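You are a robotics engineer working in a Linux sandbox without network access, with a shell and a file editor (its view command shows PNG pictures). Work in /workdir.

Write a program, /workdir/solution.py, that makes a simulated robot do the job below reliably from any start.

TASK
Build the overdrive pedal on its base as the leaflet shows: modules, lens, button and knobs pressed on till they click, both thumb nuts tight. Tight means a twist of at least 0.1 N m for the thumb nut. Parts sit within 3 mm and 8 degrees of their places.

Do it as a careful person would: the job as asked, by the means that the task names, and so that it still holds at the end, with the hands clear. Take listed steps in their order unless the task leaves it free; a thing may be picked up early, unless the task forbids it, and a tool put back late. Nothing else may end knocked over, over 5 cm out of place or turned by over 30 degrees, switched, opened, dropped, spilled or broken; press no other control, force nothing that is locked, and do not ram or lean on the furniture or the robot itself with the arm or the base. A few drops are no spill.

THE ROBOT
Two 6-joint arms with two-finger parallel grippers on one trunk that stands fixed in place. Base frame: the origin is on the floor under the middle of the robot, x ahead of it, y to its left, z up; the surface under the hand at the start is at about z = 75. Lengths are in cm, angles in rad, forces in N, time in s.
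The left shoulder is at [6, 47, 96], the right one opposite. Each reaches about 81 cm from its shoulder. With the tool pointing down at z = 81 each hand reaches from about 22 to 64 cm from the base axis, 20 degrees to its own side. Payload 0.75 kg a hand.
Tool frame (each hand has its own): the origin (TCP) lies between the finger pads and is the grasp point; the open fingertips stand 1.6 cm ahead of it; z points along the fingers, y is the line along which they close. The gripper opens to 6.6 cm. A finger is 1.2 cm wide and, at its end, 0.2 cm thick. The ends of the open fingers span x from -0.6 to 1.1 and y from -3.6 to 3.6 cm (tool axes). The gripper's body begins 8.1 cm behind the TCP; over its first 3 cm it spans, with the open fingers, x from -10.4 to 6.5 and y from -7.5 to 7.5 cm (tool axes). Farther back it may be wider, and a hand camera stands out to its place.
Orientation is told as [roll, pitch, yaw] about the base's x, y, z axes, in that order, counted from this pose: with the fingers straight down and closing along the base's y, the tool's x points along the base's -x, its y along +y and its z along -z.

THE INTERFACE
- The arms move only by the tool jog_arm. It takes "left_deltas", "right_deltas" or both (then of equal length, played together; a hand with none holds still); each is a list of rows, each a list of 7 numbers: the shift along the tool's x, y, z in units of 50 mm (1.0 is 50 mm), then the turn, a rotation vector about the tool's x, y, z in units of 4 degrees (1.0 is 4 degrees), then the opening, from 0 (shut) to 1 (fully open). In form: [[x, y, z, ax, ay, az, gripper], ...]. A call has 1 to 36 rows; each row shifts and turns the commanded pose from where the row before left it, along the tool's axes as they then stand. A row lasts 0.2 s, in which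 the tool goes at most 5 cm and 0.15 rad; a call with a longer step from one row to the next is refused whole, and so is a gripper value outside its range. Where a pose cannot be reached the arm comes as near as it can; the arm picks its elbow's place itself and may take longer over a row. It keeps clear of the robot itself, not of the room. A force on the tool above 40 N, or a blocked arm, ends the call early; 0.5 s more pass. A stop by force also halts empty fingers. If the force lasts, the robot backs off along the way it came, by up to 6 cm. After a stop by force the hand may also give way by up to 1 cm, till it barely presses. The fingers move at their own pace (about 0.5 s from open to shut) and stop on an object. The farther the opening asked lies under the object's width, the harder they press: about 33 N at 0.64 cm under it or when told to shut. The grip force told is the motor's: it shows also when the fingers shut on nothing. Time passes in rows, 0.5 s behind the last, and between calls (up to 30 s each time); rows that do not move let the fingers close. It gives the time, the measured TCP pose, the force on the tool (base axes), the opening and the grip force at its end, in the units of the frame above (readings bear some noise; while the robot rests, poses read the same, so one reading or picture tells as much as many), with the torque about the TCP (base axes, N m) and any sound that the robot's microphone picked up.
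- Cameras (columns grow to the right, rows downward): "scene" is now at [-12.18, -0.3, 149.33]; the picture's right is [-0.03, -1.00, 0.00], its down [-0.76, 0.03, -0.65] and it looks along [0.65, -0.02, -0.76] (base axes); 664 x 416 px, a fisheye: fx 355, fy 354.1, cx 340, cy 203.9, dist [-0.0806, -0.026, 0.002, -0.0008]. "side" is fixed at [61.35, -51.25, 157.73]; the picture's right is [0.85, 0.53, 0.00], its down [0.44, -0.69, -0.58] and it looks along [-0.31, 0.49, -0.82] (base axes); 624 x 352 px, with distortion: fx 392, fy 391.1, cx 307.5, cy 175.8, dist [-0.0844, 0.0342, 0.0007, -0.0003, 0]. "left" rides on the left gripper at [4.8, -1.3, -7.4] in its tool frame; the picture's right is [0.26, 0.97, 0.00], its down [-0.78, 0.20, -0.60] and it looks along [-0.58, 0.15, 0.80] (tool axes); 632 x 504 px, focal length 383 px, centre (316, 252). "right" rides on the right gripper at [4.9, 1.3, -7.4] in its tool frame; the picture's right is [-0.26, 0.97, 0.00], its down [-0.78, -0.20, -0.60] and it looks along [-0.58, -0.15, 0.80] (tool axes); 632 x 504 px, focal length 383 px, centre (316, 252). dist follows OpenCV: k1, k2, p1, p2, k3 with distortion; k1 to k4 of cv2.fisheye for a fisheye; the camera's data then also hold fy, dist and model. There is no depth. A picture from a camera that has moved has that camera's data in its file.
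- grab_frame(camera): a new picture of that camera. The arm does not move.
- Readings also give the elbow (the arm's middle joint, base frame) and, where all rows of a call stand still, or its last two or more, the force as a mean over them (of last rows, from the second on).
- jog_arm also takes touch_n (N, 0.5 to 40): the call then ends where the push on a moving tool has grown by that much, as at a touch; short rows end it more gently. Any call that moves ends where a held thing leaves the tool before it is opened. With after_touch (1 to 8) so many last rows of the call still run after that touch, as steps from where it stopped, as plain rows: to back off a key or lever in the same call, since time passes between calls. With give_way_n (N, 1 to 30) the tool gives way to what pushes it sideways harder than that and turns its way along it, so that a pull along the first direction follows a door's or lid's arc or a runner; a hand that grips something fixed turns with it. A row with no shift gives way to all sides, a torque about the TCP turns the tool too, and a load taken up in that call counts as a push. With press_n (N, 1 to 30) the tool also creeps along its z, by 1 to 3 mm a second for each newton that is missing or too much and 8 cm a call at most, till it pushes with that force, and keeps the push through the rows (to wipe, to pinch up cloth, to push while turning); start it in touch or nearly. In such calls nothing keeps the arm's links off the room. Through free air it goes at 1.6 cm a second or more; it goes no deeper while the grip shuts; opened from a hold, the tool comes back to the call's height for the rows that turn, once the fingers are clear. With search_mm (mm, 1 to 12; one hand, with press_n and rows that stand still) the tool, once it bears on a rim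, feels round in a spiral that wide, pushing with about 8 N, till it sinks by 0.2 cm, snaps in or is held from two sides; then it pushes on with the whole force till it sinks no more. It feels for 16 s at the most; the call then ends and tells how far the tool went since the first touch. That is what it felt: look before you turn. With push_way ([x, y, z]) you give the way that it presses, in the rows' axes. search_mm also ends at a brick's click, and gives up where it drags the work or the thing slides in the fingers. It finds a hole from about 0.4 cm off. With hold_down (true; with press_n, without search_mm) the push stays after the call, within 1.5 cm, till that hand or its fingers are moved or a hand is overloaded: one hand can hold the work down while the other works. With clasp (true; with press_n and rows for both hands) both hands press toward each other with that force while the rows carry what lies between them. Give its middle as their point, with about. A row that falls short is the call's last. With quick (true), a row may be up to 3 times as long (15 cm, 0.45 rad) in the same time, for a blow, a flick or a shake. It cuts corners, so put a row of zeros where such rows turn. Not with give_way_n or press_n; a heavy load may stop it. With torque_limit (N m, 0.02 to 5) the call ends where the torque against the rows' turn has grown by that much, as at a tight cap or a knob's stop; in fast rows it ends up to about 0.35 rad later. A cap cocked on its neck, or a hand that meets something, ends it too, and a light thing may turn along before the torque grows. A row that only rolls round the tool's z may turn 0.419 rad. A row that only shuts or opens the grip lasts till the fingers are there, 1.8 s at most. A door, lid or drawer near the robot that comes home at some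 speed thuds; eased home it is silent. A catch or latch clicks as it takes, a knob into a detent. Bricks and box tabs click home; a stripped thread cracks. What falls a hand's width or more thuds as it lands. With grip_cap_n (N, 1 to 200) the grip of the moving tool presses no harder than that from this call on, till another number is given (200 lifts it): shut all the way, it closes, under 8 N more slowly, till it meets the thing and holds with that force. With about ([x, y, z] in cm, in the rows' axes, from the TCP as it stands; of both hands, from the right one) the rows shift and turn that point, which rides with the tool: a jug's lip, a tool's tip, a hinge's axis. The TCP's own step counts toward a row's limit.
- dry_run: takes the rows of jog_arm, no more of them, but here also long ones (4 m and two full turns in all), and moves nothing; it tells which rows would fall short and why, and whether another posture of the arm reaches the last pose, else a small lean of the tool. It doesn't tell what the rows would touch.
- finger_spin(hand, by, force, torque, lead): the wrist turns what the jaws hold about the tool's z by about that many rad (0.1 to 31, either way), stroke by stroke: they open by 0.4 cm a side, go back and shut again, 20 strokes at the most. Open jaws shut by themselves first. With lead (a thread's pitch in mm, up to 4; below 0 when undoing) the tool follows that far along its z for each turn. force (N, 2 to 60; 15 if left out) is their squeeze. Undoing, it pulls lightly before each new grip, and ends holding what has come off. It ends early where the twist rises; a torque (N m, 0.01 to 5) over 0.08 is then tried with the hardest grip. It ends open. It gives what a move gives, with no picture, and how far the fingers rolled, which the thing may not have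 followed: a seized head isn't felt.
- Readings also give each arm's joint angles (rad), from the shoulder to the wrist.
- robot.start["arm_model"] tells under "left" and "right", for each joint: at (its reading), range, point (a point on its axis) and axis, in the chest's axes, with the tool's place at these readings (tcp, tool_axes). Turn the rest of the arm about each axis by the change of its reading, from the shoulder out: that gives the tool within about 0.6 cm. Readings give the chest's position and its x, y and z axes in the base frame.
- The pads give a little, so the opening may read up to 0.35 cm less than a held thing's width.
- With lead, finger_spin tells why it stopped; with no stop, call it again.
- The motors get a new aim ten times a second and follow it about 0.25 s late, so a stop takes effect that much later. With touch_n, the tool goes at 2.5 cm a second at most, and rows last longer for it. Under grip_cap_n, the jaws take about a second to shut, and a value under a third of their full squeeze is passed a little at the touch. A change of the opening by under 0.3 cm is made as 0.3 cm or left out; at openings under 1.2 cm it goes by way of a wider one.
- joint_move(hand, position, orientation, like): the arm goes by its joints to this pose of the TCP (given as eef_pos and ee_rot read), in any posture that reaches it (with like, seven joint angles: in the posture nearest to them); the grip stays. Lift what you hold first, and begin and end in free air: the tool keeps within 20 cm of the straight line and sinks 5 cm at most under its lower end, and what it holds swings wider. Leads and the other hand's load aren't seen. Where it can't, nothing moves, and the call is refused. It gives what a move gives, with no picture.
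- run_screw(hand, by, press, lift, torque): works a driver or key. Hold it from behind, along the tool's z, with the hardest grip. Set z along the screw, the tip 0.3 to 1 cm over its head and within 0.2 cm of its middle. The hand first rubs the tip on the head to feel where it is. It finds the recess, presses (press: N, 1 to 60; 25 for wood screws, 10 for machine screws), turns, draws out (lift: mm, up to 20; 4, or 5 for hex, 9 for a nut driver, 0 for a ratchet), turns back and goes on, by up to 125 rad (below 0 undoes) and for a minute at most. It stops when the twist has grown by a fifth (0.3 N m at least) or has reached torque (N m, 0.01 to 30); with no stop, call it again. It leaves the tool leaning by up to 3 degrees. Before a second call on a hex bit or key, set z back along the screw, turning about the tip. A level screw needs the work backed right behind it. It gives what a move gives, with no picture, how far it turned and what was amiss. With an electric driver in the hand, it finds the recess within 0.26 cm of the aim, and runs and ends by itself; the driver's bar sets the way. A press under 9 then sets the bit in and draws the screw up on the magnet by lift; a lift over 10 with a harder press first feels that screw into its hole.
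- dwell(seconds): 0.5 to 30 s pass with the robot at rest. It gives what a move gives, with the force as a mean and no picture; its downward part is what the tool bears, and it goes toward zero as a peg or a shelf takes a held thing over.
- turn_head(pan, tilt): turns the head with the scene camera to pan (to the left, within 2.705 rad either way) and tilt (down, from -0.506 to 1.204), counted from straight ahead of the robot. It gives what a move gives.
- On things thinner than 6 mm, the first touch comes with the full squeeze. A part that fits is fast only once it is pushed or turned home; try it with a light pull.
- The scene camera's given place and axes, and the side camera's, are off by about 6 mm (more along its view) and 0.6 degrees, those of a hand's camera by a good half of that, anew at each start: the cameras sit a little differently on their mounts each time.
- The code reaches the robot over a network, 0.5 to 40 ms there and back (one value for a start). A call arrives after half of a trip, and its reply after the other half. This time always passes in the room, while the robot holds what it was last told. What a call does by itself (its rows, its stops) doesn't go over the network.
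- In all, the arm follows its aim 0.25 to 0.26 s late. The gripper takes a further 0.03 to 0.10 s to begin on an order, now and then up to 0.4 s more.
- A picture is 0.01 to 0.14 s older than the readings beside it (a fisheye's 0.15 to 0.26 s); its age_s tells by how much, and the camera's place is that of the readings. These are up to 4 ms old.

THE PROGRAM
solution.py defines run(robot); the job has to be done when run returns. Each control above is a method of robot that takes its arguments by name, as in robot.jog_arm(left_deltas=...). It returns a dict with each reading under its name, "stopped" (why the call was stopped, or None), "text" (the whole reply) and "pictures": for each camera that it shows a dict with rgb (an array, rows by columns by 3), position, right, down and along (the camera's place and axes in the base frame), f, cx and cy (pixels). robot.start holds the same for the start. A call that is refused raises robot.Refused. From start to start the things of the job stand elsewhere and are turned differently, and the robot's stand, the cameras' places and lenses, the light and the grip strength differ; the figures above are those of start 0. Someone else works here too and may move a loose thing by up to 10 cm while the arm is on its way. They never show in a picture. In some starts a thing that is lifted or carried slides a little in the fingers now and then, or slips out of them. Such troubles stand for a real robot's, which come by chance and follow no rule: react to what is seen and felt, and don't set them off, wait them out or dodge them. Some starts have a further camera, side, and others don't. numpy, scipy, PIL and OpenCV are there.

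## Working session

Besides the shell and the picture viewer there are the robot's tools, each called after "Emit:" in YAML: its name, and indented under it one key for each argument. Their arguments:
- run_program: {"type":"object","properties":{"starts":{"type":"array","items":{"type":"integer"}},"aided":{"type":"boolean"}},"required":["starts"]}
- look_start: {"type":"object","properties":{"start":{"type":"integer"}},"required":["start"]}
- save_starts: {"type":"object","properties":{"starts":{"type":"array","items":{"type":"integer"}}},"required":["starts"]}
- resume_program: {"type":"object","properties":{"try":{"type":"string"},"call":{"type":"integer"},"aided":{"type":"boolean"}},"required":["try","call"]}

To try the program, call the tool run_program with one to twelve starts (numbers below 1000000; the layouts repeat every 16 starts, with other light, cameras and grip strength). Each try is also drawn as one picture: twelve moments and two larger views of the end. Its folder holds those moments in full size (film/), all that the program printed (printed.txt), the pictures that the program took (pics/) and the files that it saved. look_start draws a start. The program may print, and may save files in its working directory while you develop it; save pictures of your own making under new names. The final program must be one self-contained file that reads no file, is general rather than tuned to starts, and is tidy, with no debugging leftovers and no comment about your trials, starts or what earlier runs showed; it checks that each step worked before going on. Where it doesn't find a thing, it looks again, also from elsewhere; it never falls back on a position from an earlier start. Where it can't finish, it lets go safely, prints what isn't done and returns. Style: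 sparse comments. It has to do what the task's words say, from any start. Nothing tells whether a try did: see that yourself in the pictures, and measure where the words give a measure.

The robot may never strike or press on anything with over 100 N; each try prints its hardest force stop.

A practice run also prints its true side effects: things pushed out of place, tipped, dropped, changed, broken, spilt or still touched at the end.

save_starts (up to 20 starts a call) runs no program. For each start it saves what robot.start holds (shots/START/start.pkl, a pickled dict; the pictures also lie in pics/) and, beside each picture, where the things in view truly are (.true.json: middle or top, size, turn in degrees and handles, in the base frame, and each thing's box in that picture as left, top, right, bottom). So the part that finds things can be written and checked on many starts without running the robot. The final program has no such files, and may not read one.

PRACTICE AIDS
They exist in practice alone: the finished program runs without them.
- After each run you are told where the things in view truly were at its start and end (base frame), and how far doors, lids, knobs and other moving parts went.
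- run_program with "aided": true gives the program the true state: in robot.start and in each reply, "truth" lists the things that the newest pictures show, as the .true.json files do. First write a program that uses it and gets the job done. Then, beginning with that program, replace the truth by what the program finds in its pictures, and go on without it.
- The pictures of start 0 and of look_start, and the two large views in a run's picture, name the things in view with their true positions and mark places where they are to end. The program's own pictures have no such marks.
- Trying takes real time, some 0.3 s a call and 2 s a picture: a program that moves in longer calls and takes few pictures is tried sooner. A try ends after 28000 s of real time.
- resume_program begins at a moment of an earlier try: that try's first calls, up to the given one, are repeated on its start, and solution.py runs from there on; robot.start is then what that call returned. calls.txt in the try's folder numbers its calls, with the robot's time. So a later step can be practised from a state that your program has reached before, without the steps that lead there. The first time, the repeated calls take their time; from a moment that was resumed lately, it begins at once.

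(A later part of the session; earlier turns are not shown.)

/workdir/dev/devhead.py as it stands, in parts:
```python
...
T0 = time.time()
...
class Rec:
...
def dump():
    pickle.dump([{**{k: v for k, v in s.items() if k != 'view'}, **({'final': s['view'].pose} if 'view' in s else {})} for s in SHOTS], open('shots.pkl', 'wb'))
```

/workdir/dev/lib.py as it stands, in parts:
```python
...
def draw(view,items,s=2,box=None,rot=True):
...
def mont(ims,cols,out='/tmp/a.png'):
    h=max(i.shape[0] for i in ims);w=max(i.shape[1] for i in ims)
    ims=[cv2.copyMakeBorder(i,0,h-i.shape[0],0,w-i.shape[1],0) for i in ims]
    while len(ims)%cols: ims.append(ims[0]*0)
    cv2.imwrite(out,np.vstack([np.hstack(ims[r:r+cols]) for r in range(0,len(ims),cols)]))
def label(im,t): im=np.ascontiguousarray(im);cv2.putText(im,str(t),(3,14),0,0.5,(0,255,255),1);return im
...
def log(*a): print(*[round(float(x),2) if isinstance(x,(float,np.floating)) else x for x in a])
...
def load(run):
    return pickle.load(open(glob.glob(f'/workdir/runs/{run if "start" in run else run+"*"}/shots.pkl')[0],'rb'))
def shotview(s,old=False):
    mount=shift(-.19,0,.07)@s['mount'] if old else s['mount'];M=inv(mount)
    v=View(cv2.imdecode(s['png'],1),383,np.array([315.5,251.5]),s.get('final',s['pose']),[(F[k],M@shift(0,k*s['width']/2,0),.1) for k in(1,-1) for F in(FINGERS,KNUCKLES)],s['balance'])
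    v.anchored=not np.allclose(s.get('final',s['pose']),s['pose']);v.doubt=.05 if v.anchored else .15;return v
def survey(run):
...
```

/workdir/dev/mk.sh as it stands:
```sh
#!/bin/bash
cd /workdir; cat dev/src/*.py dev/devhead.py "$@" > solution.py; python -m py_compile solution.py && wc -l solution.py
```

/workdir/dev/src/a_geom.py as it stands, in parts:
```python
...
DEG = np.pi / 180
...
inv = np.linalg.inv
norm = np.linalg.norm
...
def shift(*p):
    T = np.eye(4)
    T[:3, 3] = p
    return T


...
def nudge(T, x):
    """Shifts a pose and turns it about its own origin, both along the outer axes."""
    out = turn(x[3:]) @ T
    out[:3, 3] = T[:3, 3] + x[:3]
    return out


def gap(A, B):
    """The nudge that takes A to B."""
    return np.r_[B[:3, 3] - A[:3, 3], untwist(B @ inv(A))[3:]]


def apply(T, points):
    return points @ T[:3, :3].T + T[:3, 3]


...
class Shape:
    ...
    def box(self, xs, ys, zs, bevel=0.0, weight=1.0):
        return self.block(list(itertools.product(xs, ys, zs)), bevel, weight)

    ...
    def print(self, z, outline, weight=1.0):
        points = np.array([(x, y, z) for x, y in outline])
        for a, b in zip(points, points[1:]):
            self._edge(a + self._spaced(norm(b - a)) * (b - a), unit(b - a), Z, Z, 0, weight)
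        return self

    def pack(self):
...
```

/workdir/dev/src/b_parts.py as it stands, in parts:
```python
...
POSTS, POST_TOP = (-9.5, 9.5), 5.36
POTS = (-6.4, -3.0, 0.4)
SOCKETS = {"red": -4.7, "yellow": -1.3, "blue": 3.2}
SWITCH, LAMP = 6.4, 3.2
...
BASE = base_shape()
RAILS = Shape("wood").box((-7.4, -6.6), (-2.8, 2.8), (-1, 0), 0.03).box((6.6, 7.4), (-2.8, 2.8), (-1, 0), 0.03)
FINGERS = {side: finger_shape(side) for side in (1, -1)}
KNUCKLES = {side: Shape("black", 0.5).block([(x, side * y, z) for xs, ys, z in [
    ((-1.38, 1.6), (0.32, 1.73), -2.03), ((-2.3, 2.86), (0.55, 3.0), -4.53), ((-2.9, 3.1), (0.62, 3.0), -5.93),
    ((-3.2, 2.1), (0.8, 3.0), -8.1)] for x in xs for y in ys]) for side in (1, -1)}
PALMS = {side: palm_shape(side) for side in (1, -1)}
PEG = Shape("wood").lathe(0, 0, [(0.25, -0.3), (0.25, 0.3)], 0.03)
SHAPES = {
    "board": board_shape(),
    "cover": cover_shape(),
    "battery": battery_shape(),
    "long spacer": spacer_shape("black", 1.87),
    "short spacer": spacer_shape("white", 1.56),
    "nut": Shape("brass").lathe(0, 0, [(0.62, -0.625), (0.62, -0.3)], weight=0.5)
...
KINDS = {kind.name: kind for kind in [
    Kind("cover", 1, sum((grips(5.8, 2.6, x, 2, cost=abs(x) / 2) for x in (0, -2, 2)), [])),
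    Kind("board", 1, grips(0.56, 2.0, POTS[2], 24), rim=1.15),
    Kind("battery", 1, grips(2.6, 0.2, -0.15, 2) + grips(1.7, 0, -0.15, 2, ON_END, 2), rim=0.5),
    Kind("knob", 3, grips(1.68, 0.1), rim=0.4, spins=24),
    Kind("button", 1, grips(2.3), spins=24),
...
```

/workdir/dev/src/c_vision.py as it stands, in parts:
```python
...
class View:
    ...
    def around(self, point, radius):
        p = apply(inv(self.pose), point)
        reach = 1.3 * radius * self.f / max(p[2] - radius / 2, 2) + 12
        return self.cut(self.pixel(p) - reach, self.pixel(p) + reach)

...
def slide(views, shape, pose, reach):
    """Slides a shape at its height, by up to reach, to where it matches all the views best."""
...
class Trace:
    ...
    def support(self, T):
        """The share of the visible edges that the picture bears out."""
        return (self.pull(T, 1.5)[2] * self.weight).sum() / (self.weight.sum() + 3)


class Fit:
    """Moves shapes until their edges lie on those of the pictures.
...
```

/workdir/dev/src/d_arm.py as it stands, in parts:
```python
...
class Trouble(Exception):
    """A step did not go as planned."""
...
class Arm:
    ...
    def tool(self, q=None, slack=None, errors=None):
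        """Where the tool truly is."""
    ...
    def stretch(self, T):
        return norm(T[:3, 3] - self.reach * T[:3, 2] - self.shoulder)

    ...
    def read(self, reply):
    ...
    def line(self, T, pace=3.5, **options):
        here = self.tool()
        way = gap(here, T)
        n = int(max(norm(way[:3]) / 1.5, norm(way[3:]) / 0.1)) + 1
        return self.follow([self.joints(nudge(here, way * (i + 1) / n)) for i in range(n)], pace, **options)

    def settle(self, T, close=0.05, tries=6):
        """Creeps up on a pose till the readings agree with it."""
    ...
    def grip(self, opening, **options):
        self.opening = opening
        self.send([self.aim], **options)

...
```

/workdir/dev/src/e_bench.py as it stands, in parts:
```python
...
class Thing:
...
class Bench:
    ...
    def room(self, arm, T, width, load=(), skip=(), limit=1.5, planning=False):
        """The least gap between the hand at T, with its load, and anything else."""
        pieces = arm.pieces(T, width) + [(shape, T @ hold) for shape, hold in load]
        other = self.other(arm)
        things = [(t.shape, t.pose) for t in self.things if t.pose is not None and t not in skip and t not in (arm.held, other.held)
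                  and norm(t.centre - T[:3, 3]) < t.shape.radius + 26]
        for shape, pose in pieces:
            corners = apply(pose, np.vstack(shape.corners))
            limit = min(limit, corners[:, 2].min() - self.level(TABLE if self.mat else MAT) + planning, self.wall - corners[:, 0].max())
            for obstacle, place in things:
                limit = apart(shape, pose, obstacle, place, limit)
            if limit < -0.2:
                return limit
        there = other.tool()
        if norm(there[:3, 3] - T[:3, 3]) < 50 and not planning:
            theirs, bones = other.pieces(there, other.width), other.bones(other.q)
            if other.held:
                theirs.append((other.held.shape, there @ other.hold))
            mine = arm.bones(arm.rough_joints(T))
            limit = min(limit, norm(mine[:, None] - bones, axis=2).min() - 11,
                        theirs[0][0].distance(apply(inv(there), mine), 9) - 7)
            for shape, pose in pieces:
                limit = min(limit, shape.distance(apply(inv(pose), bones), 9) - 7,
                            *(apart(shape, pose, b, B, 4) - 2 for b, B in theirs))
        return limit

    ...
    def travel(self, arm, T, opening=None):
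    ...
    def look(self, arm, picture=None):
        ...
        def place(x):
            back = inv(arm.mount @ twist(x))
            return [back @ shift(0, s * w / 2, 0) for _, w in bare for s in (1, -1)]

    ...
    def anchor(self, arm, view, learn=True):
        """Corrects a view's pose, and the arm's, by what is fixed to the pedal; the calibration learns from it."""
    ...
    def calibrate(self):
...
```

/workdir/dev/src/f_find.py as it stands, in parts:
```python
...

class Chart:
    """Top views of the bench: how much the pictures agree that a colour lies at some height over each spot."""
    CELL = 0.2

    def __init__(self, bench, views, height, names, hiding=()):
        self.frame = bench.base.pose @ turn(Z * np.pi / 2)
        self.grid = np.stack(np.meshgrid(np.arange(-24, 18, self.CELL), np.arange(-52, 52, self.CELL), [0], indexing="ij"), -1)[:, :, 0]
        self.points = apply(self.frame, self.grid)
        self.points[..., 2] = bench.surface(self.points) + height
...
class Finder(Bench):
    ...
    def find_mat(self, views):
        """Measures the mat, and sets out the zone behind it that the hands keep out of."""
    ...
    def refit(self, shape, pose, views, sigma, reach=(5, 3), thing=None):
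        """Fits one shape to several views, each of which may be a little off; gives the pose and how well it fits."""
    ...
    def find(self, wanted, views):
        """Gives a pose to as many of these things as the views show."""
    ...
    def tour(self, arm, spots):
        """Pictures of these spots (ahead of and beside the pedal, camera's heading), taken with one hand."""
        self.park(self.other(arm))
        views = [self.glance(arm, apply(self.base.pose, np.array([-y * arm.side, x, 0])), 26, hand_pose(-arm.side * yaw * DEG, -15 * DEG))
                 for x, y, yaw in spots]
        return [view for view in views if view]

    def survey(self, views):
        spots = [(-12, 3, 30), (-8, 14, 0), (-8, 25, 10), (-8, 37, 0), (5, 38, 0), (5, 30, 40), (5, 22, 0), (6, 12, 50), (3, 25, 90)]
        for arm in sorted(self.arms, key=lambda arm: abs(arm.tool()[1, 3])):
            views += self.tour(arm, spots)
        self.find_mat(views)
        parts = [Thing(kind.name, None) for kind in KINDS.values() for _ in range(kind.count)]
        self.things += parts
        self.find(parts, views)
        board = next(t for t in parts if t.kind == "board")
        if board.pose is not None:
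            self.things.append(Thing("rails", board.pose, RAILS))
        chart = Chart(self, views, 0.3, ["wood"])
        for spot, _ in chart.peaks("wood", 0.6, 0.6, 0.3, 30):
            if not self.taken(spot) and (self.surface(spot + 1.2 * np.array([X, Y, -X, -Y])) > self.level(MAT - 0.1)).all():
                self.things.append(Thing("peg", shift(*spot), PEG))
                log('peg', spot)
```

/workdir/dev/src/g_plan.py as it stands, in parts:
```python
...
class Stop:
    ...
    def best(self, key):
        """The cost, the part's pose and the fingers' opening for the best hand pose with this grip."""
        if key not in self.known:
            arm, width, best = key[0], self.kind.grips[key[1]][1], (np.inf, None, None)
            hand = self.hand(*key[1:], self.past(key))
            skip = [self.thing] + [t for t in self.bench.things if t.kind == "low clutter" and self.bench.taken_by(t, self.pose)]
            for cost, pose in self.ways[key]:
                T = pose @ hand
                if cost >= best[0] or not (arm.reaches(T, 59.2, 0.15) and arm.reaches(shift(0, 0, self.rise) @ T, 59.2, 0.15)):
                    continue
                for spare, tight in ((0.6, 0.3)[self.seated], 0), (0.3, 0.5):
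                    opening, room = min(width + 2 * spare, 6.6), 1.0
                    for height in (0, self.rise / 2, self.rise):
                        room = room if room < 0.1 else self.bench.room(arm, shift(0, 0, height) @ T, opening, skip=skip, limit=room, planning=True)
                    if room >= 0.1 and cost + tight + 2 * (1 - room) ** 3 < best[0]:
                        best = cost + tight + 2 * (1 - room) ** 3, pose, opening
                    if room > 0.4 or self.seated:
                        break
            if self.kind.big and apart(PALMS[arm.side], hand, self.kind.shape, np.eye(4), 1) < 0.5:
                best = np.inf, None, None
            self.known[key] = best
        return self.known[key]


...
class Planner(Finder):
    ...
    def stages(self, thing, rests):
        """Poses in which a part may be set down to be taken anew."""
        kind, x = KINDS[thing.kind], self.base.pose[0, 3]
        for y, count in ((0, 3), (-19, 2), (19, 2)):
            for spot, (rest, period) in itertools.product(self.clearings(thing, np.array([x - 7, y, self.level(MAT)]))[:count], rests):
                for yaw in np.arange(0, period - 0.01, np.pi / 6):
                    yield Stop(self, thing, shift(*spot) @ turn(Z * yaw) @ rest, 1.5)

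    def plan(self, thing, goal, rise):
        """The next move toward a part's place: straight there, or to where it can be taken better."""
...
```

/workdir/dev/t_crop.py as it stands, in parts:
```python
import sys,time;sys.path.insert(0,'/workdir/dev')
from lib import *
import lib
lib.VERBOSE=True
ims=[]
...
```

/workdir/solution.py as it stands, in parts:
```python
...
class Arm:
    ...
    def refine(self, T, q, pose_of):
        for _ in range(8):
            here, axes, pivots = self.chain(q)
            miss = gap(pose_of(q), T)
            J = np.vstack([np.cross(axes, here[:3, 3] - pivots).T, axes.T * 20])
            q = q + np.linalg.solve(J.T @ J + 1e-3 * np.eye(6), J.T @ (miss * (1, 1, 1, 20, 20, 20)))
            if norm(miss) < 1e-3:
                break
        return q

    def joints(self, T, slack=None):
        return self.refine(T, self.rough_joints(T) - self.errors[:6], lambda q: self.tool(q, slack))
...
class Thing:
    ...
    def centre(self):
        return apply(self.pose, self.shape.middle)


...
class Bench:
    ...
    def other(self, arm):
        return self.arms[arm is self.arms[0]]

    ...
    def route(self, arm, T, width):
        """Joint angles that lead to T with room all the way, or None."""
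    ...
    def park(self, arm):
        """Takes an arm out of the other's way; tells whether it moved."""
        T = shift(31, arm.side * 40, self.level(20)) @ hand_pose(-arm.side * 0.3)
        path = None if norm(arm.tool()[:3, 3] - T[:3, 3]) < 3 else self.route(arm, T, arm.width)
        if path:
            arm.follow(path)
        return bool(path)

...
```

```bash
cd /workdir; python - <<'E'
p='/workdir/dev/src/e_bench.py';s=open(p).read()
s=s.replace(" + planning, self.wall",", self.wall")
open(p,'w').write(s)
p='/workdir/dev/src/g_plan.py';s=open(p).read()
s=s.replace('''                    for height in (0, self.rise / 2, self.rise):
                        room = room if room < 0.1 else self.bench.room(arm, shift(0, 0, height) @ T, opening, skip=skip, limit=room, planning=True)
''','''                    for height in (0, 0.55, self.rise / 2 + 0.3, self.rise):
                        if room >= 0.1:
                            free = self.bench.room(arm, shift(0, 0, height) @ T, opening, skip=skip, limit=room, planning=True)
                            room = room if height == 0 and free >= 0.1 else free
''')
s=s.replace("2 * (1 - room) ** 3","4 * max(0.7 - room, 0) ** 2")
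s=s.replace("for spare, tight in ((0.6, 0.3)[self.seated], 0), (0.3, 0.5):","for spare, tight in [(0.3, 0)] if self.seated else [(0.6, 0), (0.3, 0.5)]:").replace("if room > 0.4 or self.seated:","if room > 0.4:")
open(p,'w').write(s)
E
cat > dev/src/h_work.py <<'E'


# ---------------------------------------------------------------- taking parts and setting them down

BOARD_Z = 1.87
COVER_TOP = 3.9
# the leaflet's steps: kind, place of its underside on the pedal, and the height from which it meets its seat
STEPS = [*(("long spacer", x, 0, POST_TOP) for x in POSTS), ("battery", 0, 0, 0.53), ("board", 0, BOARD_Z, POST_TOP),
         *((paint + " module", x, BOARD_Z + 0.16, BOARD_Z + 0.48) for paint, x in SOCKETS.items()),
         *(("short spacer", x, BOARD_Z + 0.16, POST_TOP) for x in POSTS), ("cover", 0, 0, BOARD_Z + 3.76),
         *(("nut", x, COVER_TOP, POST_TOP) for x in POSTS),
         ("button", SWITCH, BOARD_Z + 3.1, BOARD_Z + 3.76), ("lens", LAMP, COVER_TOP, 4.45),
         *(("knob", x, COVER_TOP + 0.1, BOARD_Z + 3.37) for x in POTS)]


class Lost(Trouble):
    """A part is not where it was thought to be."""


class Worker(Planner):
    def place_of(self, step):
        kind, x, z, _ = step
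        return self.base.pose @ shift(x, 0, z - KINDS[kind].foot)

    def sight(self, arm, thing):
        """Measures a lying part anew, from close by."""
        kind, view = KINDS[thing.kind], self.look(arm)
        self.anchor(arm, view, False)
        cut = view.around(thing.centre, kind.shape.radius + 1)
        cut.doubt = 0.06
        _, pose = slide([cut], kind.shape, thing.pose, 0.5)
        upright = kind.round and abs(pose[2, 2]) > 0.9
        pose, score = self.refit(kind.shape, pose, [cut], [0.3, 0.3, 0.03, 0.005, 0.005, 1e-4 if upright else 0.1], thing=thing)
        log('  sight', thing.kind, score, gap(thing.pose, pose) * np.repeat((10, 1 / DEG), 3), view.doubt)
        if score < 0.5:
            raise Lost(f"the {thing.kind} is not where it was")
        thing.pose = pose

    def gauge(self, arm, view, slack=1.0):
        """Measures how the part sits in the fingers."""
        thing, back = arm.held, inv(arm.mount)
        cut = view.around(apply(view.pose @ back @ arm.hold, thing.shape.middle), thing.shape.radius + 1)
        sigma = np.array([0.12, 0.03, 0.08, 0.008, 0.02, 0.008]) * slack
        fit = Fit([(cut, thing.shape)], lambda x: [back @ nudge(arm.hold, x)], sigma, (8, 4, 3))
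        log('  gauge', thing.kind, fit.support[0], fit.seen[0], fit.x * np.repeat((10, 1 / DEG), 3), 'width', arm.width)
        if fit.support[0] > 0.45:
            arm.hold = nudge(arm.hold, fit.x)
        return fit.support[0] > 0.45

    def take(self, thing, move):
        arm, hand = move.arm, inv(move.hold)
        thing.pose = move.source
        self.travel(arm, shift(0, 0, 3) @ thing.pose @ hand, move.opening)
        for height in (1.4, 0):
            self.sight(arm, thing)
            arm.line(shift(0, 0, height) @ thing.pose @ hand, 1.0)
        arm.settle(thing.pose @ hand)
        log('  at grip', gap(arm.tool(), thing.pose @ hand) * np.repeat((10, 1 / DEG), 3))
        arm.grip(0)
        log('  gripped', arm.width, move.width, arm.reply[arm.name + '_grasp_force'], gap(arm.tool(), thing.pose @ hand) * np.repeat((10, 1 / DEG), 3))
        if not -0.45 < arm.width - move.width < 0.2:
            raise Trouble(f"the {thing.kind} was not caught")
        arm.held, arm.hold = thing, inv(arm.tool()) @ thing.pose
        arm.hold[:3, 3] += move.hold[1, 3] * Y - arm.hold[1, 3] * Y
        arm.line(shift(0, 0, 2) @ arm.tool(), 0.7)
        self.gauge(arm, self.look(arm))

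    def let_go(self, arm, opening, rise):
        thing, arm.held = arm.held, None
        arm.grip(opening)
        arm.line(shift(0, 0, rise) @ arm.tool(), 1.0)

    def set_down(self, move):
        arm = move.arm
        self.travel(arm, shift(0, 0, 1.5) @ move.target @ inv(arm.hold))
        view = self.look(arm)
        self.anchor(arm, view, False)
        self.gauge(arm, view, 0.5)
        T = shift(0, 0, -0.05) @ move.target @ inv(arm.hold)
        arm.line(T, 0.4)
        arm.settle(T, 0.08, 2)
        log('  set down', gap(arm.tool(), T) * np.repeat((10, 1 / DEG), 3))
        self.let_go(arm, move.release, 3)

    def fetch(self, step):
        """Takes a part of the step's kind in such a way that it can be brought to its place."""
        rise = step[3] - step[2] + 1.2
        goal = self.place_of(step)
        thing = min((t for t in self.things if t.kind == step[0] and not t.fitted), key=lambda t: norm(t.centre - goal[:3, 3]))
        for _ in range(5):
            move = self.plan(thing, self.place_of(step), rise)
            log('move', thing.kind, move.arm.name, 'final' if move.end.seated else 'stage', move.cost, describe(move))
            self.take(thing, move)
            if move.end.seated:
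                return move
            self.set_down(move)
        raise Trouble(f"the {thing.kind} could not be taken the right way")

    def line_up(self, arm, target, heights, learn=False):
        for height in heights:
            view = self.look(arm)
            inner = inv(self.base.pose) @ target
            before = arm.tool()
            ok = self.anchor(arm, view, learn)
            log('  anchor', ok, np.round(self.last.support, 2), np.round(self.last.seen), gap(before, arm.tool()) * np.repeat((10, 1 / DEG), 3))
            target = self.base.pose @ inner
            self.gauge(arm, view, 0.3)
            log('  off', gap(target, arm.tool() @ arm.hold) * np.repeat((10, 1 / DEG), 3))
            if height is not None:
                T = shift(0, 0, height) @ target @ inv(arm.hold)
                arm.line(T, 0.3)
                arm.settle(T, 0.04, 3)
        return target
E
cat >> dev/devhead.py <<'E'
def describe(m):
    out=[]
    for P in (m.source, m.target):
        T=P@inv(m.hold);out.append(f'({T[0,3]:.1f},{T[1,3]:.1f}) yaw {np.arctan2(-T[1,0],-T[0,0])/DEG:.0f} pitch {-np.arcsin(T[2,0])/DEG:.0f} st {m.arm.stretch(T):.1f}')
    return ' -> '.join(out)+f' w {m.width} open {m.opening:.1f} hold {m.hold[:3,3].round(2)}'
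VERBOSE=False
import sys, types, io
def _named():
    d={('s',k):v for k,v in SHAPES.items()};d.update({('k',k):v for k,v in KINDS.items()});d.update({('g',k):globals()[k] for k in('BASE','RAILS','PEG')});return d
class _P(pickle.Pickler):
    def persistent_id(s,o):
        if isinstance(o,Rec): return ('r',0)
        if isinstance(o,(View,Fit,Stop)): return ('n',getattr(o,'seated',None))
        if isinstance(o,type) and o.__name__ in globals() and globals()[o.__name__] is o: return ('c',o.__name__)
        if isinstance(o,(Shape,Kind)):
            for k,v in _named().items():
                if v is o: return k
def checkpoint(b,name,**extra):
    _P(open(f'ck_{name}.pkl','wb')).dump((Rec.n,b,extra));log('CHECKPOINT',name,'call',Rec.n);dump()
def restore(path,robot):
    rec=Rec(robot)
    class U(pickle.Unpickler):
        def persistent_load(s,k): return rec if k[0]=='r' else types.SimpleNamespace(seated=k[1]) if k[0]=='n' else globals()[k[1]] if k[0]=='c' else _named()[tuple(k)]
    Rec.n,b,extra=U(open(path,'rb')).load();b.__class__=globals().get('Builder',Worker)
    return b,extra
def truth(*names):
    return [(t['name'][-12:],t['centre'],t.get('yaw'),t.get('tilt'),t.get('foot_top_z')) for t in Rec.truth or [] if any(n in t['name'] for n in names)]
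def guarded(f):
    def run(robot):
        try: f(robot)
        except Exception: log(traceback.format_exc()); print(traceback.format_exc()[-400:])
        dump(); print(round(time.time() - T0), 's')
    return run
E
cat > dev/t_plan.py <<'E'
import sys,time;sys.path.insert(0,'/workdir/dev')
from lib import *
import lib
src=open('/workdir/dev/devhead.py').read();exec(src[src.index('def describe'):src.index('VERBOSE=')],lib.__dict__)
for run in sys.argv[1:]:
    b,V,truth=survey(run);b.__class__=Worker;lib.VERBOSE=False;L=lib.log;lib.log=lambda *a:0;b.find_mat(V)
    f=f'/tmp/found_{run}.pkl'
    W=[Thing(k.name,None) for k in KINDS.values() for _ in range(k.count)];b.things+=W
    if not os.path.exists(f): b.find(W,V);pickle.dump([t.pose for t in W],open(f,'wb'))
    for t,P in zip(W,pickle.load(open(f,'rb'))): t.pose=P
    b.things.append(Thing('rails',W[1].pose,RAILS));print(run)
    for step in STEPS:
        goal=b.place_of(step);thing=min((t for t in b.things if t.kind==step[0] and not t.fitted),key=lambda t:norm(t.centre-goal[:3,3]))
        for _ in range(4):
            t0=time.time()
            try: m=b.plan(thing,goal,step[3]-step[2]+1.2)
            except Trouble as e: print(e);break
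            print(f'{thing.kind[:8]:8} {m.arm.name[0]} {"final" if m.end.seated else "stage"} {m.cost:.1f}',lib.describe(m),f'{time.time()-t0:.1f}s');thing.pose=m.target
            if m.end.seated: break
        thing.pose=goal;thing.fitted=True
E
python dev/t_plan.py 012_start5
```

```text
012_start5
long spa l final 0.0 (37.2,9.6) yaw -11 pitch 0 st 48.8 -> (42.2,9.9) yaw -44 pitch 0 st 51.8 w 1.2 open 2.4 hold [0.36 0.   0.97] 0.2s
long spa l final 2.7 (49.8,13.7) yaw -16 pitch 30 st 45.8 -> (42.1,-8.7) yaw -44 pitch 30 st 56.7 w 1.2 open 2.4 hold [0.36 0.   1.08] 0.1s
battery  r final 0.8 (34.6,-13.0) yaw 122 pitch 8 st 43.7 -> (42.1,1.0) yaw 91 pitch 7 st 58.1 w 2.6 open 3.8 hold [ 0.53 -0.    1.31] 0.0s
board    l final 1.6 (51.4,0.4) yaw -44 pitch 22 st 57.5 -> (42.1,0.3) yaw -44 pitch 23 st 51.6 w 0.56 open 1.8 hold [1.39 0.28 2.71] 0.1s
red modu r stage 3.0 (52.0,-20.1) yaw -44 pitch 45 st 51.3 -> (33.4,-3.4) yaw 150 pitch -45 st 53.1 w 2.0 open 3.2 hold [0.36 0.   1.58] 2.0s
red modu l final 0.5 (34.7,-4.2) yaw -30 pitch 7 st 56.5 -> (42.0,5.2) yaw -89 pitch 7 st 53.4 w 2.0 open 3.2 hold [0.36 0.   1.48] 0.1s
yellow m r stage 1.2 (53.6,-25.1) yaw -5 pitch 15 st 47.9 -> (34.4,4.9) yaw 60 pitch 15 st 54.1 w 1.2 open 2.4 hold [ 0.36 -0.    1.26] 2.4s
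yellow m l final 0.5 (34.5,4.8) yaw -30 pitch 8 st 48.6 -> (42.1,1.8) yaw -89 pitch 8 st 55.9 w 2.0 open 3.2 hold [0.36 0.   1.48] 0.1s
blue mod r stage 2.7 (49.0,-17.3) yaw 93 pitch 45 st 46.4 -> (36.0,-18.4) yaw 30 pitch -45 st 55.5 w 2.0 open 3.2 hold [0.36 0.   1.58] 2.4s
blue mod r final 0.4 (35.1,-18.9) yaw 30 pitch 0 st 40.6 -> (42.1,-2.2) yaw 91 pitch 0 st 57.7 w 2.0 open 3.2 hold [0.36 0.   1.42] 0.1s
short sp l stage 3.3 (30.7,9.9) yaw -2 pitch 52 st 38.2 -> (34.2,4.8) yaw -15 pitch 52 st 40.7 w 1.2 open 2.4 hold [0.36 0.   1.35] 3.3s
short sp l final 0.0 (35.2,4.3) yaw -60 pitch 0 st 51.8 -> (42.0,9.8) yaw -74 pitch 0 st 51.9 w 1.2 open 2.4 hold [0.36 0.   1.06] 0.1s
short sp l stage 2.8 (55.7,14.9) yaw -6 pitch 45 st 47.2 -> (33.8,-0.3) yaw -165 pitch -45 st 53.0 w 1.2 open 2.4 hold [0.36 0.   1.57] 1.6s
short sp r final 0.0 (35.3,0.4) yaw 60 pitch 0 st 55.7 -> (42.3,-8.5) yaw 76 pitch 0 st 53.1 w 1.2 open 2.4 hold [0.36 0.   1.06] 0.1s
cover    l final 0.4 (39.9,32.2) yaw -20 pitch 8 st 34.5 -> (42.1,0.4) yaw -89 pitch 7 st 57.0 w 5.8 open 6.6 hold [0.7  0.   3.55] 0.0s
nut      r final 2.9 (45.2,-13.6) yaw 61 pitch 30 st 42.3 -> (41.7,9.8) yaw 61 pitch 30 st 57.3 w 1.67 open 2.9 hold [0.43 0.   1.49] 0.0s
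nut      r final 0.0 (42.3,-15.1) yaw 45 pitch -0 st 48.4 -> (42.5,-8.6) yaw 46 pitch 0 st 53.4 w 1.67 open 2.9 hold [0.36 0.   1.3 ] 0.0s
button   r final 0.0 (45.2,-37.4) yaw 17 pitch 0 st 40.4 -> (42.4,-5.5) yaw 46 pitch 0 st 55.7 w 2.3 open 3.5 hold [0.36 0.   1.24] 0.0s
lens     r final 0.3 (49.3,-23.6) yaw 30 pitch 8 st 46.6 -> (42.2,-2.4) yaw 76 pitch 7 st 55.4 w 1.2 open 2.4 hold [0.36 0.   1.36] 0.0s
knob     r final 1.6 (47.4,-20.7) yaw 44 pitch 22 st 41.6 -> (41.9,6.9) yaw 61 pitch 23 st 57.4 w 1.68 open 2.9 hold [0.4 0.  1.3] 0.0s
knob     r final 0.8 (44.0,-30.2) yaw 30 pitch 15 st 36.5 -> (42.0,3.7) yaw 61 pitch 15 st 57.4 w 1.68 open 2.9 hold [0.39 0.   1.26] 0.0s
knob     r final 0.3 (49.5,-31.2) yaw 29 pitch 7 st 43.8 -> (42.2,0.4) yaw 46 pitch 7 st 57.4 w 1.68 open 2.9 hold [0.37 0.   1.21] 0.0s
```

```bash
cd /workdir; cat > dev/x1.py <<'E'
def down(b, arm, target, heights, pace=0.15):
    for h in heights:
        T = shift(0, 0, h) @ target @ inv(arm.hold)
        st = arm.line(T, pace)
        log('  down', h, st, gap(target, arm.tool() @ arm.hold) * np.repeat((10, 1 / DEG), 3), arm.force, arm.width)
@guarded
def run(robot):
    b = Worker(Rec(robot))
    b.survey(b.calibrate())
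    checkpoint(b, 'survey')
    for step in STEPS[:3]:
        m = b.fetch(step); arm = m.arm; thing = arm.held; entry = step[3] - step[2]
        target = b.place_of(step) @ inv(b.place_of(step)) @ m.target
        b.travel(arm, shift(0, 0, entry + 1.2) @ target @ inv(arm.hold))
        target = b.line_up(arm, target, [entry + 0.7, entry + 0.3, None])
        down(b, arm, target, [entry - 0.1, entry - 0.4])
        b.line_up(arm, target, [None]); log(truth(step[0]))
        if gap(target, arm.tool() @ arm.hold)[2] > entry - 0.25: log('BLOCKED'); break
        if entry > 1: down(b, arm, target, [entry - 1, entry - 2, entry - 3, 1, 0.3], 0.4)
        down(b, arm, target, [0.0, -0.1])
        b.let_go(arm, m.release, entry + 1); thing.fitted = True; thing.pose = target
        b.look(arm); log(truth(step[0]))
    checkpoint(b, 'three')
E
dev/mk.sh dev/x1.py
```

```text
1666 solution.py
```

Emit:
run_program:
  starts: [0]
  aided: true

```text
start 0: the program ran to its end; ended at 165 s after 102 calls; force stops 0; side effects: none; picture: runs/013_start0/film.png
truly, at the start (base frame, cm): block battery middle [35.0, -25.1, 76.7], turned -85.0 degrees; long spacer middle [34.1, 17.0, 76.8], turned 104.0 degrees; long spacer middle [40.4, 36.5, 76.8], turned 125.0 degrees; pedal circuit board middle [52.0, 5.0, 78.8], turned -90.0 degrees; short spacer middle [37.0, 15.4, 76.7], turned -59.0 degrees; short spacer middle [46.1, 34.3, 76.7], turned -54.0 degrees; pedal cover middle [51.8, 30.5, 78.2], turned -90.0 degrees; tone module middle [53.4, -18.2, 76.5], turned 93.0 degrees; tone module middle [53.8, -21.0, 76.6], turned -96.0 degrees; tone module middle [44.3, -25.2, 76.5], turned 1.0 degrees; thumb nut middle [44.2, -15.0, 76.5], turned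 -47.0 degrees; thumb nut middle [53.7, -14.7, 76.5], turned 18.0 degrees; lamp lens middle [42.5, -19.2, 76.4], turned -23.0 degrees; foot button middle [44.3, -31.6, 76.5], turned 173.0 degrees; pedal knob middle [49.5, -10.4, 76.8], turned 159.0 degrees; pedal knob middle [48.5, -15.8, 76.8], turned 88.0 degrees
truly, at the end (base frame, cm): block battery middle [35.0, -25.1, 76.7], turned -85.0 degrees; long spacer middle [35.6, 12.1, 76.8], turned 101.0 degrees; long spacer middle [40.4, 36.5, 76.8], turned 125.0 degrees; pedal circuit board middle [52.0, 5.0, 78.8], turned -90.0 degrees; short spacer middle [37.0, 15.4, 76.7], turned -59.0 degrees; short spacer middle [46.1, 34.3, 76.7], turned -54.0 degrees; pedal cover middle [51.8, 30.5, 78.2], turned -90.0 degrees; tone module middle [53.4, -18.2, 76.5], turned 93.0 degrees; tone module middle [53.8, -21.0, 76.6], turned -96.0 degrees; tone module middle [44.3, -25.2, 76.5], turned 1.0 degrees; thumb nut middle [44.2, -15.0, 76.5], turned -47.0 degrees; thumb nut middle [53.7, -14.7, 76.5], turned 18.0 degrees; lamp lens middle [42.5, -19.2, 76.4], turned -23.0 degrees; foot button middle [44.3, -31.6, 76.5], turned 173.0 degrees; pedal knob middle [49.5, -10.4, 76.8], turned 159.0 degrees; pedal knob middle [48.5, -15.8, 76.8], turned 88.0 degrees
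 arm = m.arm; thing = arm.held; entry = step[3] - step[2]
  File "solution.py", line 1555, in fetch
    self.take(thing, move)
    ~~~~~~~~~^^^^^^^^^^^^^
  File "solution.py", line 1517, in take
    self.sight(arm, thing)
    ~~~~~~~~~~^^^^^^^^^^^^
  File "solution.py", line 1498, in sight
    raise Lost(f"the {thing.kind} is not where it was")
<run_path>.Lost: the long spacer is not where it was

163 s
```

```bash
cd /workdir; grep -v "glance\|rival\|found" runs/013_start0/log.txt | cut -c1-250
```

```text
[13 c12 p4] mount left [ 0.29 -0.01  0.14 -0.   -0.   -0.  ] [0.87 0.85 0.9  0.88 0.91 0.92] [-0.09 -0.19]
[49 c43 p17] mount right [ 0.26  0.02  0.66 -0.    0.    0.  ] [0.73 0.82 0.84 0.88 0.9  0.9 ] [-0.08 -0.18]
[117 c100 p45] mat -9.75 12.35 -45.75 45.75
[144 c100 p45] peg [39.25 25.76 76.35]
[144 c100 p45] peg [44.02 20.92 76.35]
[144 c100 p45] peg [44.05 25.72 76.35]
[144 c100 p45] peg [39.22 20.96 76.35]
[144 c100 p45] CHECKPOINT survey call 100
[145 c100 p45] move long spacer left final 0.01 (33.7,16.7) yaw -47 pitch 0 st 41.0 -> (42.4,14.2) yaw -45 pitch 0 st 49.1 w 1.2 open 2.4 hold [0.36 0.   0.97]
[163 c102 p46]   sight long spacer 0.06 [-0.92 -4.47  0.    0.    0.   -0.  ] 0.05
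[163 c102 p46] Traceback (most recent call last):
  File "solution.py", line 1640, in run
    try: f(robot)
         ~^^^^^^^
  File "solution.py", line 1655, in run
    m = b.fetch(step); arm = m.arm; thing = arm.held; entry = step[3] - step[2]
  File "solution.py", line 1555, in fetch
    self.take(thing, move)
    ~~~~~~~~~^^^^^^^^^^^^^
  File "solution.py", line 1517, in take
    self.sight(arm, thing)
    ~~~~~~~~~~^^^^^^^^^^^^
  File "solution.py", line 1498, in sight
    raise Lost(f"the {thing.kind} is not where it was")
<run_path>.Lost: the long spacer is not where it was
```

```bash
cd /workdir; python - <<'E'
p='/workdir/dev/src/h_work.py';s=open(p).read()
s=s.replace('''        for _ in range(5):
            move = self.plan(thing, self.place_of(step), rise)
            log('move', thing.kind, move.arm.name, 'final' if move.end.seated else 'stage', move.cost, describe(move))
            self.take(thing, move)
''','''        for _ in range(8):
            move = self.plan(thing, self.place_of(step), rise)
            log('move', thing.kind, move.arm.name, 'final' if move.end.seated else 'stage', move.cost, describe(move))
            try:
                self.take(thing, move)
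            except Lost as lost:
                log('LOST', lost)
                self.seek(thing)
                continue
''')
open(p,'w').write(s)
p='/workdir/dev/src/f_find.py';s=open(p).read()
s=s.replace('''    def survey(self, views):
        spots = [(-12, 3, 30), (-8, 14, 0), (-8, 25, 10), (-8, 37, 0), (5, 38, 0), (5, 30, 40), (5, 22, 0), (6, 12, 50), (3, 25, 90)]
        for arm in sorted(self.arms, key=lambda arm: abs(arm.tool()[1, 3])):
            views += self.tour(arm, spots)
''','''    def seek(self, thing):
        """Looks for a part round where it last was, then all over the bench."""
        views, tours = [], [(arm, spots) for spots in TOURS for arm in self.arms]
        if thing.pose is not None:
            arm = min(self.arms, key=lambda arm: norm(arm.shoulder - thing.centre))
            y, x = apply(inv(self.base.pose), thing.centre)[:2] * (-arm.side, 1)
            tours.insert(0, (arm, [(x - 5, y, 0), (x + 2, y + 5, 0), (x + 2, y - 5, 40), (x, y, 80), (x - 3, y, -40)]))
        thing.pose, thing.fitted = None, False
        for arm, spots in tours:
            views += self.tour(arm, spots)
            self.find([thing], views)
            if thing.pose is not None:
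                return
        raise Trouble(f"a {thing.kind} was not found")

    def survey(self, views):
        for arm in sorted(self.arms, key=lambda arm: abs(arm.tool()[1, 3])):
            views += self.tour(arm, TOURS[0])
''')
s=s.replace('''class Chart:''','''# spots to look at: ahead of the pedal, out to the arm's side, and the camera's heading
TOURS = [[(-12, 3, 30), (-8, 14, 0), (-8, 25, 10), (-8, 37, 0), (5, 38, 0), (5, 30, 40), (5, 22, 0), (6, 12, 50), (3, 25, 90)],
         [(-17, 2, 60), (-17, 14, 30), (-17, 26, 0), (-14, 40, -30), (0, 44, -40), (11, 36, -50), (12, 26, 70), (12, 14, -30),
          (10, 3, 30), (0, 4, 70), (-3, 14, -60)]]


class Chart:''')
s=s.replace('''        """Pictures of these spots (ahead of and beside the pedal, camera's heading), taken with one hand."""
        self.park(self.other(arm))
''','')
open(p,'w').write(s)
E
cat > /tmp/prof.py <<'E'
import sys,os;os.chdir('/tmp')
exec(open('/workdir/solution.py').read())
import cProfile,pstats
class R: start={};Refused=Exception
b,_=restore('/workdir/runs/013_start0/ck_survey.pkl',R())
t=[t for t in b.things if t.kind=='long spacer'];step=STEPS[0]
m=b.plan(min(t,key=lambda t:t.centre[1]),b.place_of(step),6.5)
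T=shift(0,0,3)@m.source@inv(m.hold)
print([a.tool()[:3,3] for a in b.arms],b.room(m.arm,T,6.6))
cProfile.run('print(b.route(m.arm,T,6.6))','/tmp/p');pstats.Stats('/tmp/p').sort_stats('cumtime').print_stats(12)
E
dev/mk.sh dev/x1.py; python /tmp/prof.py | cut -c1-150 | grep -v "^$"
```

```text
1689 solution.pyTraceback (most recent call last):
  File "/tmp/prof.py", line 7, in <module>
    m=b.plan(min(t,key=lambda t:t.centre[1]),b.place_of(step),6.5)
  File "<string>", line 1460, in plan
  File "<string>", line 1419, in __init__
  File "<string>", line 1396, in best
  File "<string>", line 930, in room
  File "<string>", line 899, in centre
AttributeError: 'Shape' object has no attribute 'middle'
```

```bash
cd /workdir; cat >> dev/src/b_parts.py <<'E'
for shape in (BASE, RAILS, PEG, *FINGERS.values(), *KNUCKLES.values(), *PALMS.values()):
    shape.pack()
E
dev/mk.sh dev/x1.py; python /tmp/prof.py | cut -c1-150 | grep -v "^$"
```

```text
1691 solution.py
[array([43.99, 32.3 , 93.88]), array([ 31.12, -39.81,  96.75])] 1.5
[array([0.8 , 0.44, 1.84, 0.07, 0.84, 0.07])]
Mon Dec 28 03:21:38 2026    /tmp/p
         60148 function calls (60140 primitive calls) in 0.056 seconds
   Ordered by: cumulative time
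   List reduced from 147 to 12 due to restriction <12>
   ncalls  tottime  percall  cumtime  percall filename:lineno(function)
        1    0.000    0.000    0.056    0.056 {built-in method builtins.exec}
        1    0.000    0.000    0.055    0.055 <string>:1(<module>)
        1    0.000    0.000    0.055    0.055 <string>:962(route)
       20    0.002    0.000    0.048    0.002 <string>:927(room)
        1    0.001    0.001    0.048    0.048 <string>:968(free)
     1500    0.005    0.000    0.036    0.000 <string>:904(apart)
      686    0.006    0.000    0.011    0.000 <string>:217(distance)
       42    0.001    0.000    0.011    0.000 <string>:721(tool)
     4348    0.010    0.000    0.010    0.000 <string>:63(apply)
       87    0.004    0.000    0.009    0.000 <string>:711(chain)
```

```bash
cd /workdir; python - <<'E'
s=open('dev/x1.py').read()
s=s.replace("""    b = Worker(Rec(robot))
    b.survey(b.calibrate())
    checkpoint(b, 'survey')
""","""    b, _ = restore('/workdir/runs/013_start0/ck_survey.pkl', robot)
""")
open('dev/x1.py','w').write(s)
E
dev/mk.sh dev/x1.py; cat > dev/L <<'E'
#!/bin/bash
# L [run] : show log of the newest run
d=$(ls -d /workdir/runs/${1:-*}* | tail -1); echo $d; grep -v "glance\|rival\|found\| peg " $d/log.txt | cut -c1-${W:-230} | sed 's/  */ /g; s/np.float64//g'
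E
chmod +x dev/L
```

```text
1689 solution.py
```

Emit:
resume_program:
  try: "013_start0"
  call: 100
  aided: true

```text
start 0: the program ran to its end; ended at 178 s after 40 calls; force stops 0; side effects: pedal low0 is still touched; picture: runs/014_start0/film.png
truly, at the start (base frame, cm): block battery middle [35.0, -25.1, 76.7], turned -85.0 degrees; long spacer middle [34.1, 17.0, 76.8], turned 104.0 degrees; long spacer middle [40.4, 36.5, 76.8], turned 125.0 degrees; pedal circuit board middle [52.0, 5.0, 78.8], turned -90.0 degrees; short spacer middle [37.0, 15.4, 76.7], turned -59.0 degrees; short spacer middle [46.1, 34.3, 76.7], turned -54.0 degrees; pedal cover middle [51.8, 30.5, 78.2], turned -90.0 degrees; tone module middle [53.4, -18.2, 76.5], turned 93.0 degrees; tone module middle [53.8, -21.0, 76.6], turned -96.0 degrees; tone module middle [44.3, -25.2, 76.5], turned 1.0 degrees; thumb nut middle [44.2, -15.0, 76.5], turned -47.0 degrees; thumb nut middle [53.7, -14.7, 76.5], turned 18.0 degrees; lamp lens middle [42.5, -19.2, 76.4], turned -23.0 degrees; foot button middle [44.3, -31.6, 76.5], turned 173.0 degrees; pedal knob middle [49.5, -10.4, 76.8], turned 159.0 degrees; pedal knob middle [48.5, -15.8, 76.8], turned 88.0 degrees
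truly, at the end (base frame, cm): block battery middle [35.0, -25.1, 76.7], turned -85.0 degrees; long spacer middle [42.7, 14.3, 82.5], turned 100.0 degrees; long spacer middle [40.4, 36.5, 76.8], turned 125.0 degrees; pedal circuit board middle [52.0, 5.0, 78.8], turned -90.0 degrees; short spacer middle [37.0, 15.4, 76.7], turned -59.0 degrees; short spacer middle [46.1, 34.3, 76.7], turned -54.0 degrees; pedal cover middle [51.8, 30.5, 78.2], turned -90.0 degrees; tone module middle [53.4, -18.2, 76.5], turned 93.0 degrees; tone module middle [53.8, -21.0, 76.6], turned -96.0 degrees; tone module middle [44.3, -25.2, 76.5], turned 3.0 degrees; thumb nut middle [44.2, -15.0, 76.5], turned -47.0 degrees; thumb nut middle [53.7, -14.7, 76.5], turned 18.0 degrees; lamp lens middle [42.5, -19.2, 76.4], turned -23.0 degrees; foot button middle [44.3, -31.6, 76.5], turned 173.0 degrees; pedal knob middle [49.5, -10.4, 76.8], turned 159.0 degrees; pedal knob middle [48.5, -15.8, 76.8], turned 88.0 degrees
128 s
```

```bash
cd /workdir; dev/L
```

```text
/workdir/runs/014_start0
[84 c100 p0] move long spacer left final 0.01 (33.7,16.7) yaw -47 pitch 0 st 41.0 -> (42.4,14.2) yaw -45 pitch 0 st 49.1 w 1.2 open 2.4 hold [0.36 0. 0.97]
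[87 c102 p1] sight long spacer 0.06 [-0.8 -4.79 -0. 0. 0. -0. ] 0.05
[87 c102 p1] LOST the long spacer is not where it was
[99 c112 p6] move long spacer left final 0.01 (35.3,11.9) yaw -45 pitch -0 st 45.8 -> (42.4,14.2) yaw -45 pitch 0 st 49.0 w 1.2 open 2.4 hold [0.36 0. 0.97]
[103 c114 p7] sight long spacer 1.0 [-0.3 0.4 0.09 0.02 -0.1 -0. ] 0.05
[104 c116 p8] sight long spacer 1.02 [ 0.18 0.16 0.03 -0.07 -0.1 -0. ] 0.05
[107 c122 p8] at grip [-0.01 -0.05 0.72 0.09 -0.3 0.08]
[108 c123 p8] gripped 1.09 1.2 33.1 [-0.18 0.45 0.49 0.17 -0.29 0.05]
[110 c125 p9] gauge long spacer 0.78 48.2 [-0.23 0. -0.32 0.07 -0.55 0. ] width 1.09
[112 c127 p10] anchor True [0.82] [189.] [ 0.41 -0.15 0.24 0.19 0.12 -0.24]
[112 c127 p10] gauge long spacer 0.74 48.2 [-0.01 -0. -0.01 0. -0.01 0. ] width 1.09
[112 c127 p10] off [ 3.46 -2.31 63.34 -0.18 -0.09 -0.43]
[116 c132 p11] anchor True [0.85] [164.] [ 1.64 0.72 1.23 -0.16 -0.11 0.24]
[116 c132 p11] gauge long spacer 0.75 48.2 [ 0. -0. -0.01 0.01 -0.01 0. ] width 1.09
[116 c132 p11] off [ 0.52 -0.46 60.28 0.04 0.03 -0.06]
[122 c137 p12] anchor True [0.83] [150.] [-1.51 -0.23 -1.53 0.16 0.2 -0.25]
[122 c137 p12] gauge long spacer 0.75 48.2 [ 0.01 -0. -0. 0. -0.03 0. ] width 1.09
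[122 c137 p12] off [-1.68 0.05 54.84 0.23 0.12 -0.39]
[124 c138 p12] down 5.26 False [-1.61 -0.44 53.53 -0.03 0.17 0.33] [-1.1 0.7 4.7] 1.09
[128 c139 p12] down 4.96 False [-0.75 -1.17 53.52 -0.24 -0.09 -0.27] [-3.4 1.7 9.2] 1.09
[128 c140 p13] anchor True [0.84] [154.] [-0.19 -0.37 -0. 0.03 -0.04 -0.05]
[128 c140 p13] gauge long spacer 0.75 49.03 [ 0. 0. -0.03 0.01 0.03 0. ] width 1.09
[128 c140 p13] off [-0.93 -1.54 53.54 -0.2 -0.11 -0.32]
[128 c140 p13] [('long spacer', [42.7, 14.3, 82.5], 100.0, 0, [81.6, 83.5]), ('long spacer', [40.4, 36.5, 76.8], 125.0, 0, [75.9, 77.8])]
[128 c140 p13] BLOCKED
[128 c140 p13] CHECKPOINT three call 140
```

```bash
cd /workdir; cat > dev/v.py <<'E'
import sys;sys.path.insert(0,'/workdir/dev')
from lib import *
# v.py run cols scale box(x0,y0,x1,y1 | all) idx... : pictures with the model as known after the next picture
S=load(sys.argv[1]);cols=int(sys.argv[2]);sc=float(sys.argv[3]);box=None if sys.argv[4]=='all' else [int(a) for a in sys.argv[4].split(',')];ims=[]
for a in sys.argv[5:]:
    i=int(a.rstrip('p'));s=S[i];v=shotview(s);n=S[min(i+1,len(S)-1)];back=inv(v.pose);items=[]
    held={k:h for arm,k,h in n['held'] if arm==s['arm']};mine=[k for arm,k,h in s['held'] if arm==s['arm']]
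    for k,h in [(k,held.get(k,h)) for arm,k,h in s['held'] if arm==s['arm']]: items.append((SHAPES[k],inv(s['mount'])@h))
    tcp=(s['pose']@inv(s['mount']))[:3,3]
    for k,P in s['things']:
        if P is not None and (k=='base' or k in SHAPES) and not(k in mine and norm(P[:3,3]-tcp)<4.5): items.append((BASE if k=='base' else SHAPES[k],back@P))
    ims.append(label(draw(v,[] if a.endswith('p') else items,sc,box),i))
mont(ims,cols)
E
python dev/v.py 014 3 1 all 6 7 8 9 10 11
```

```text
(no output)
```

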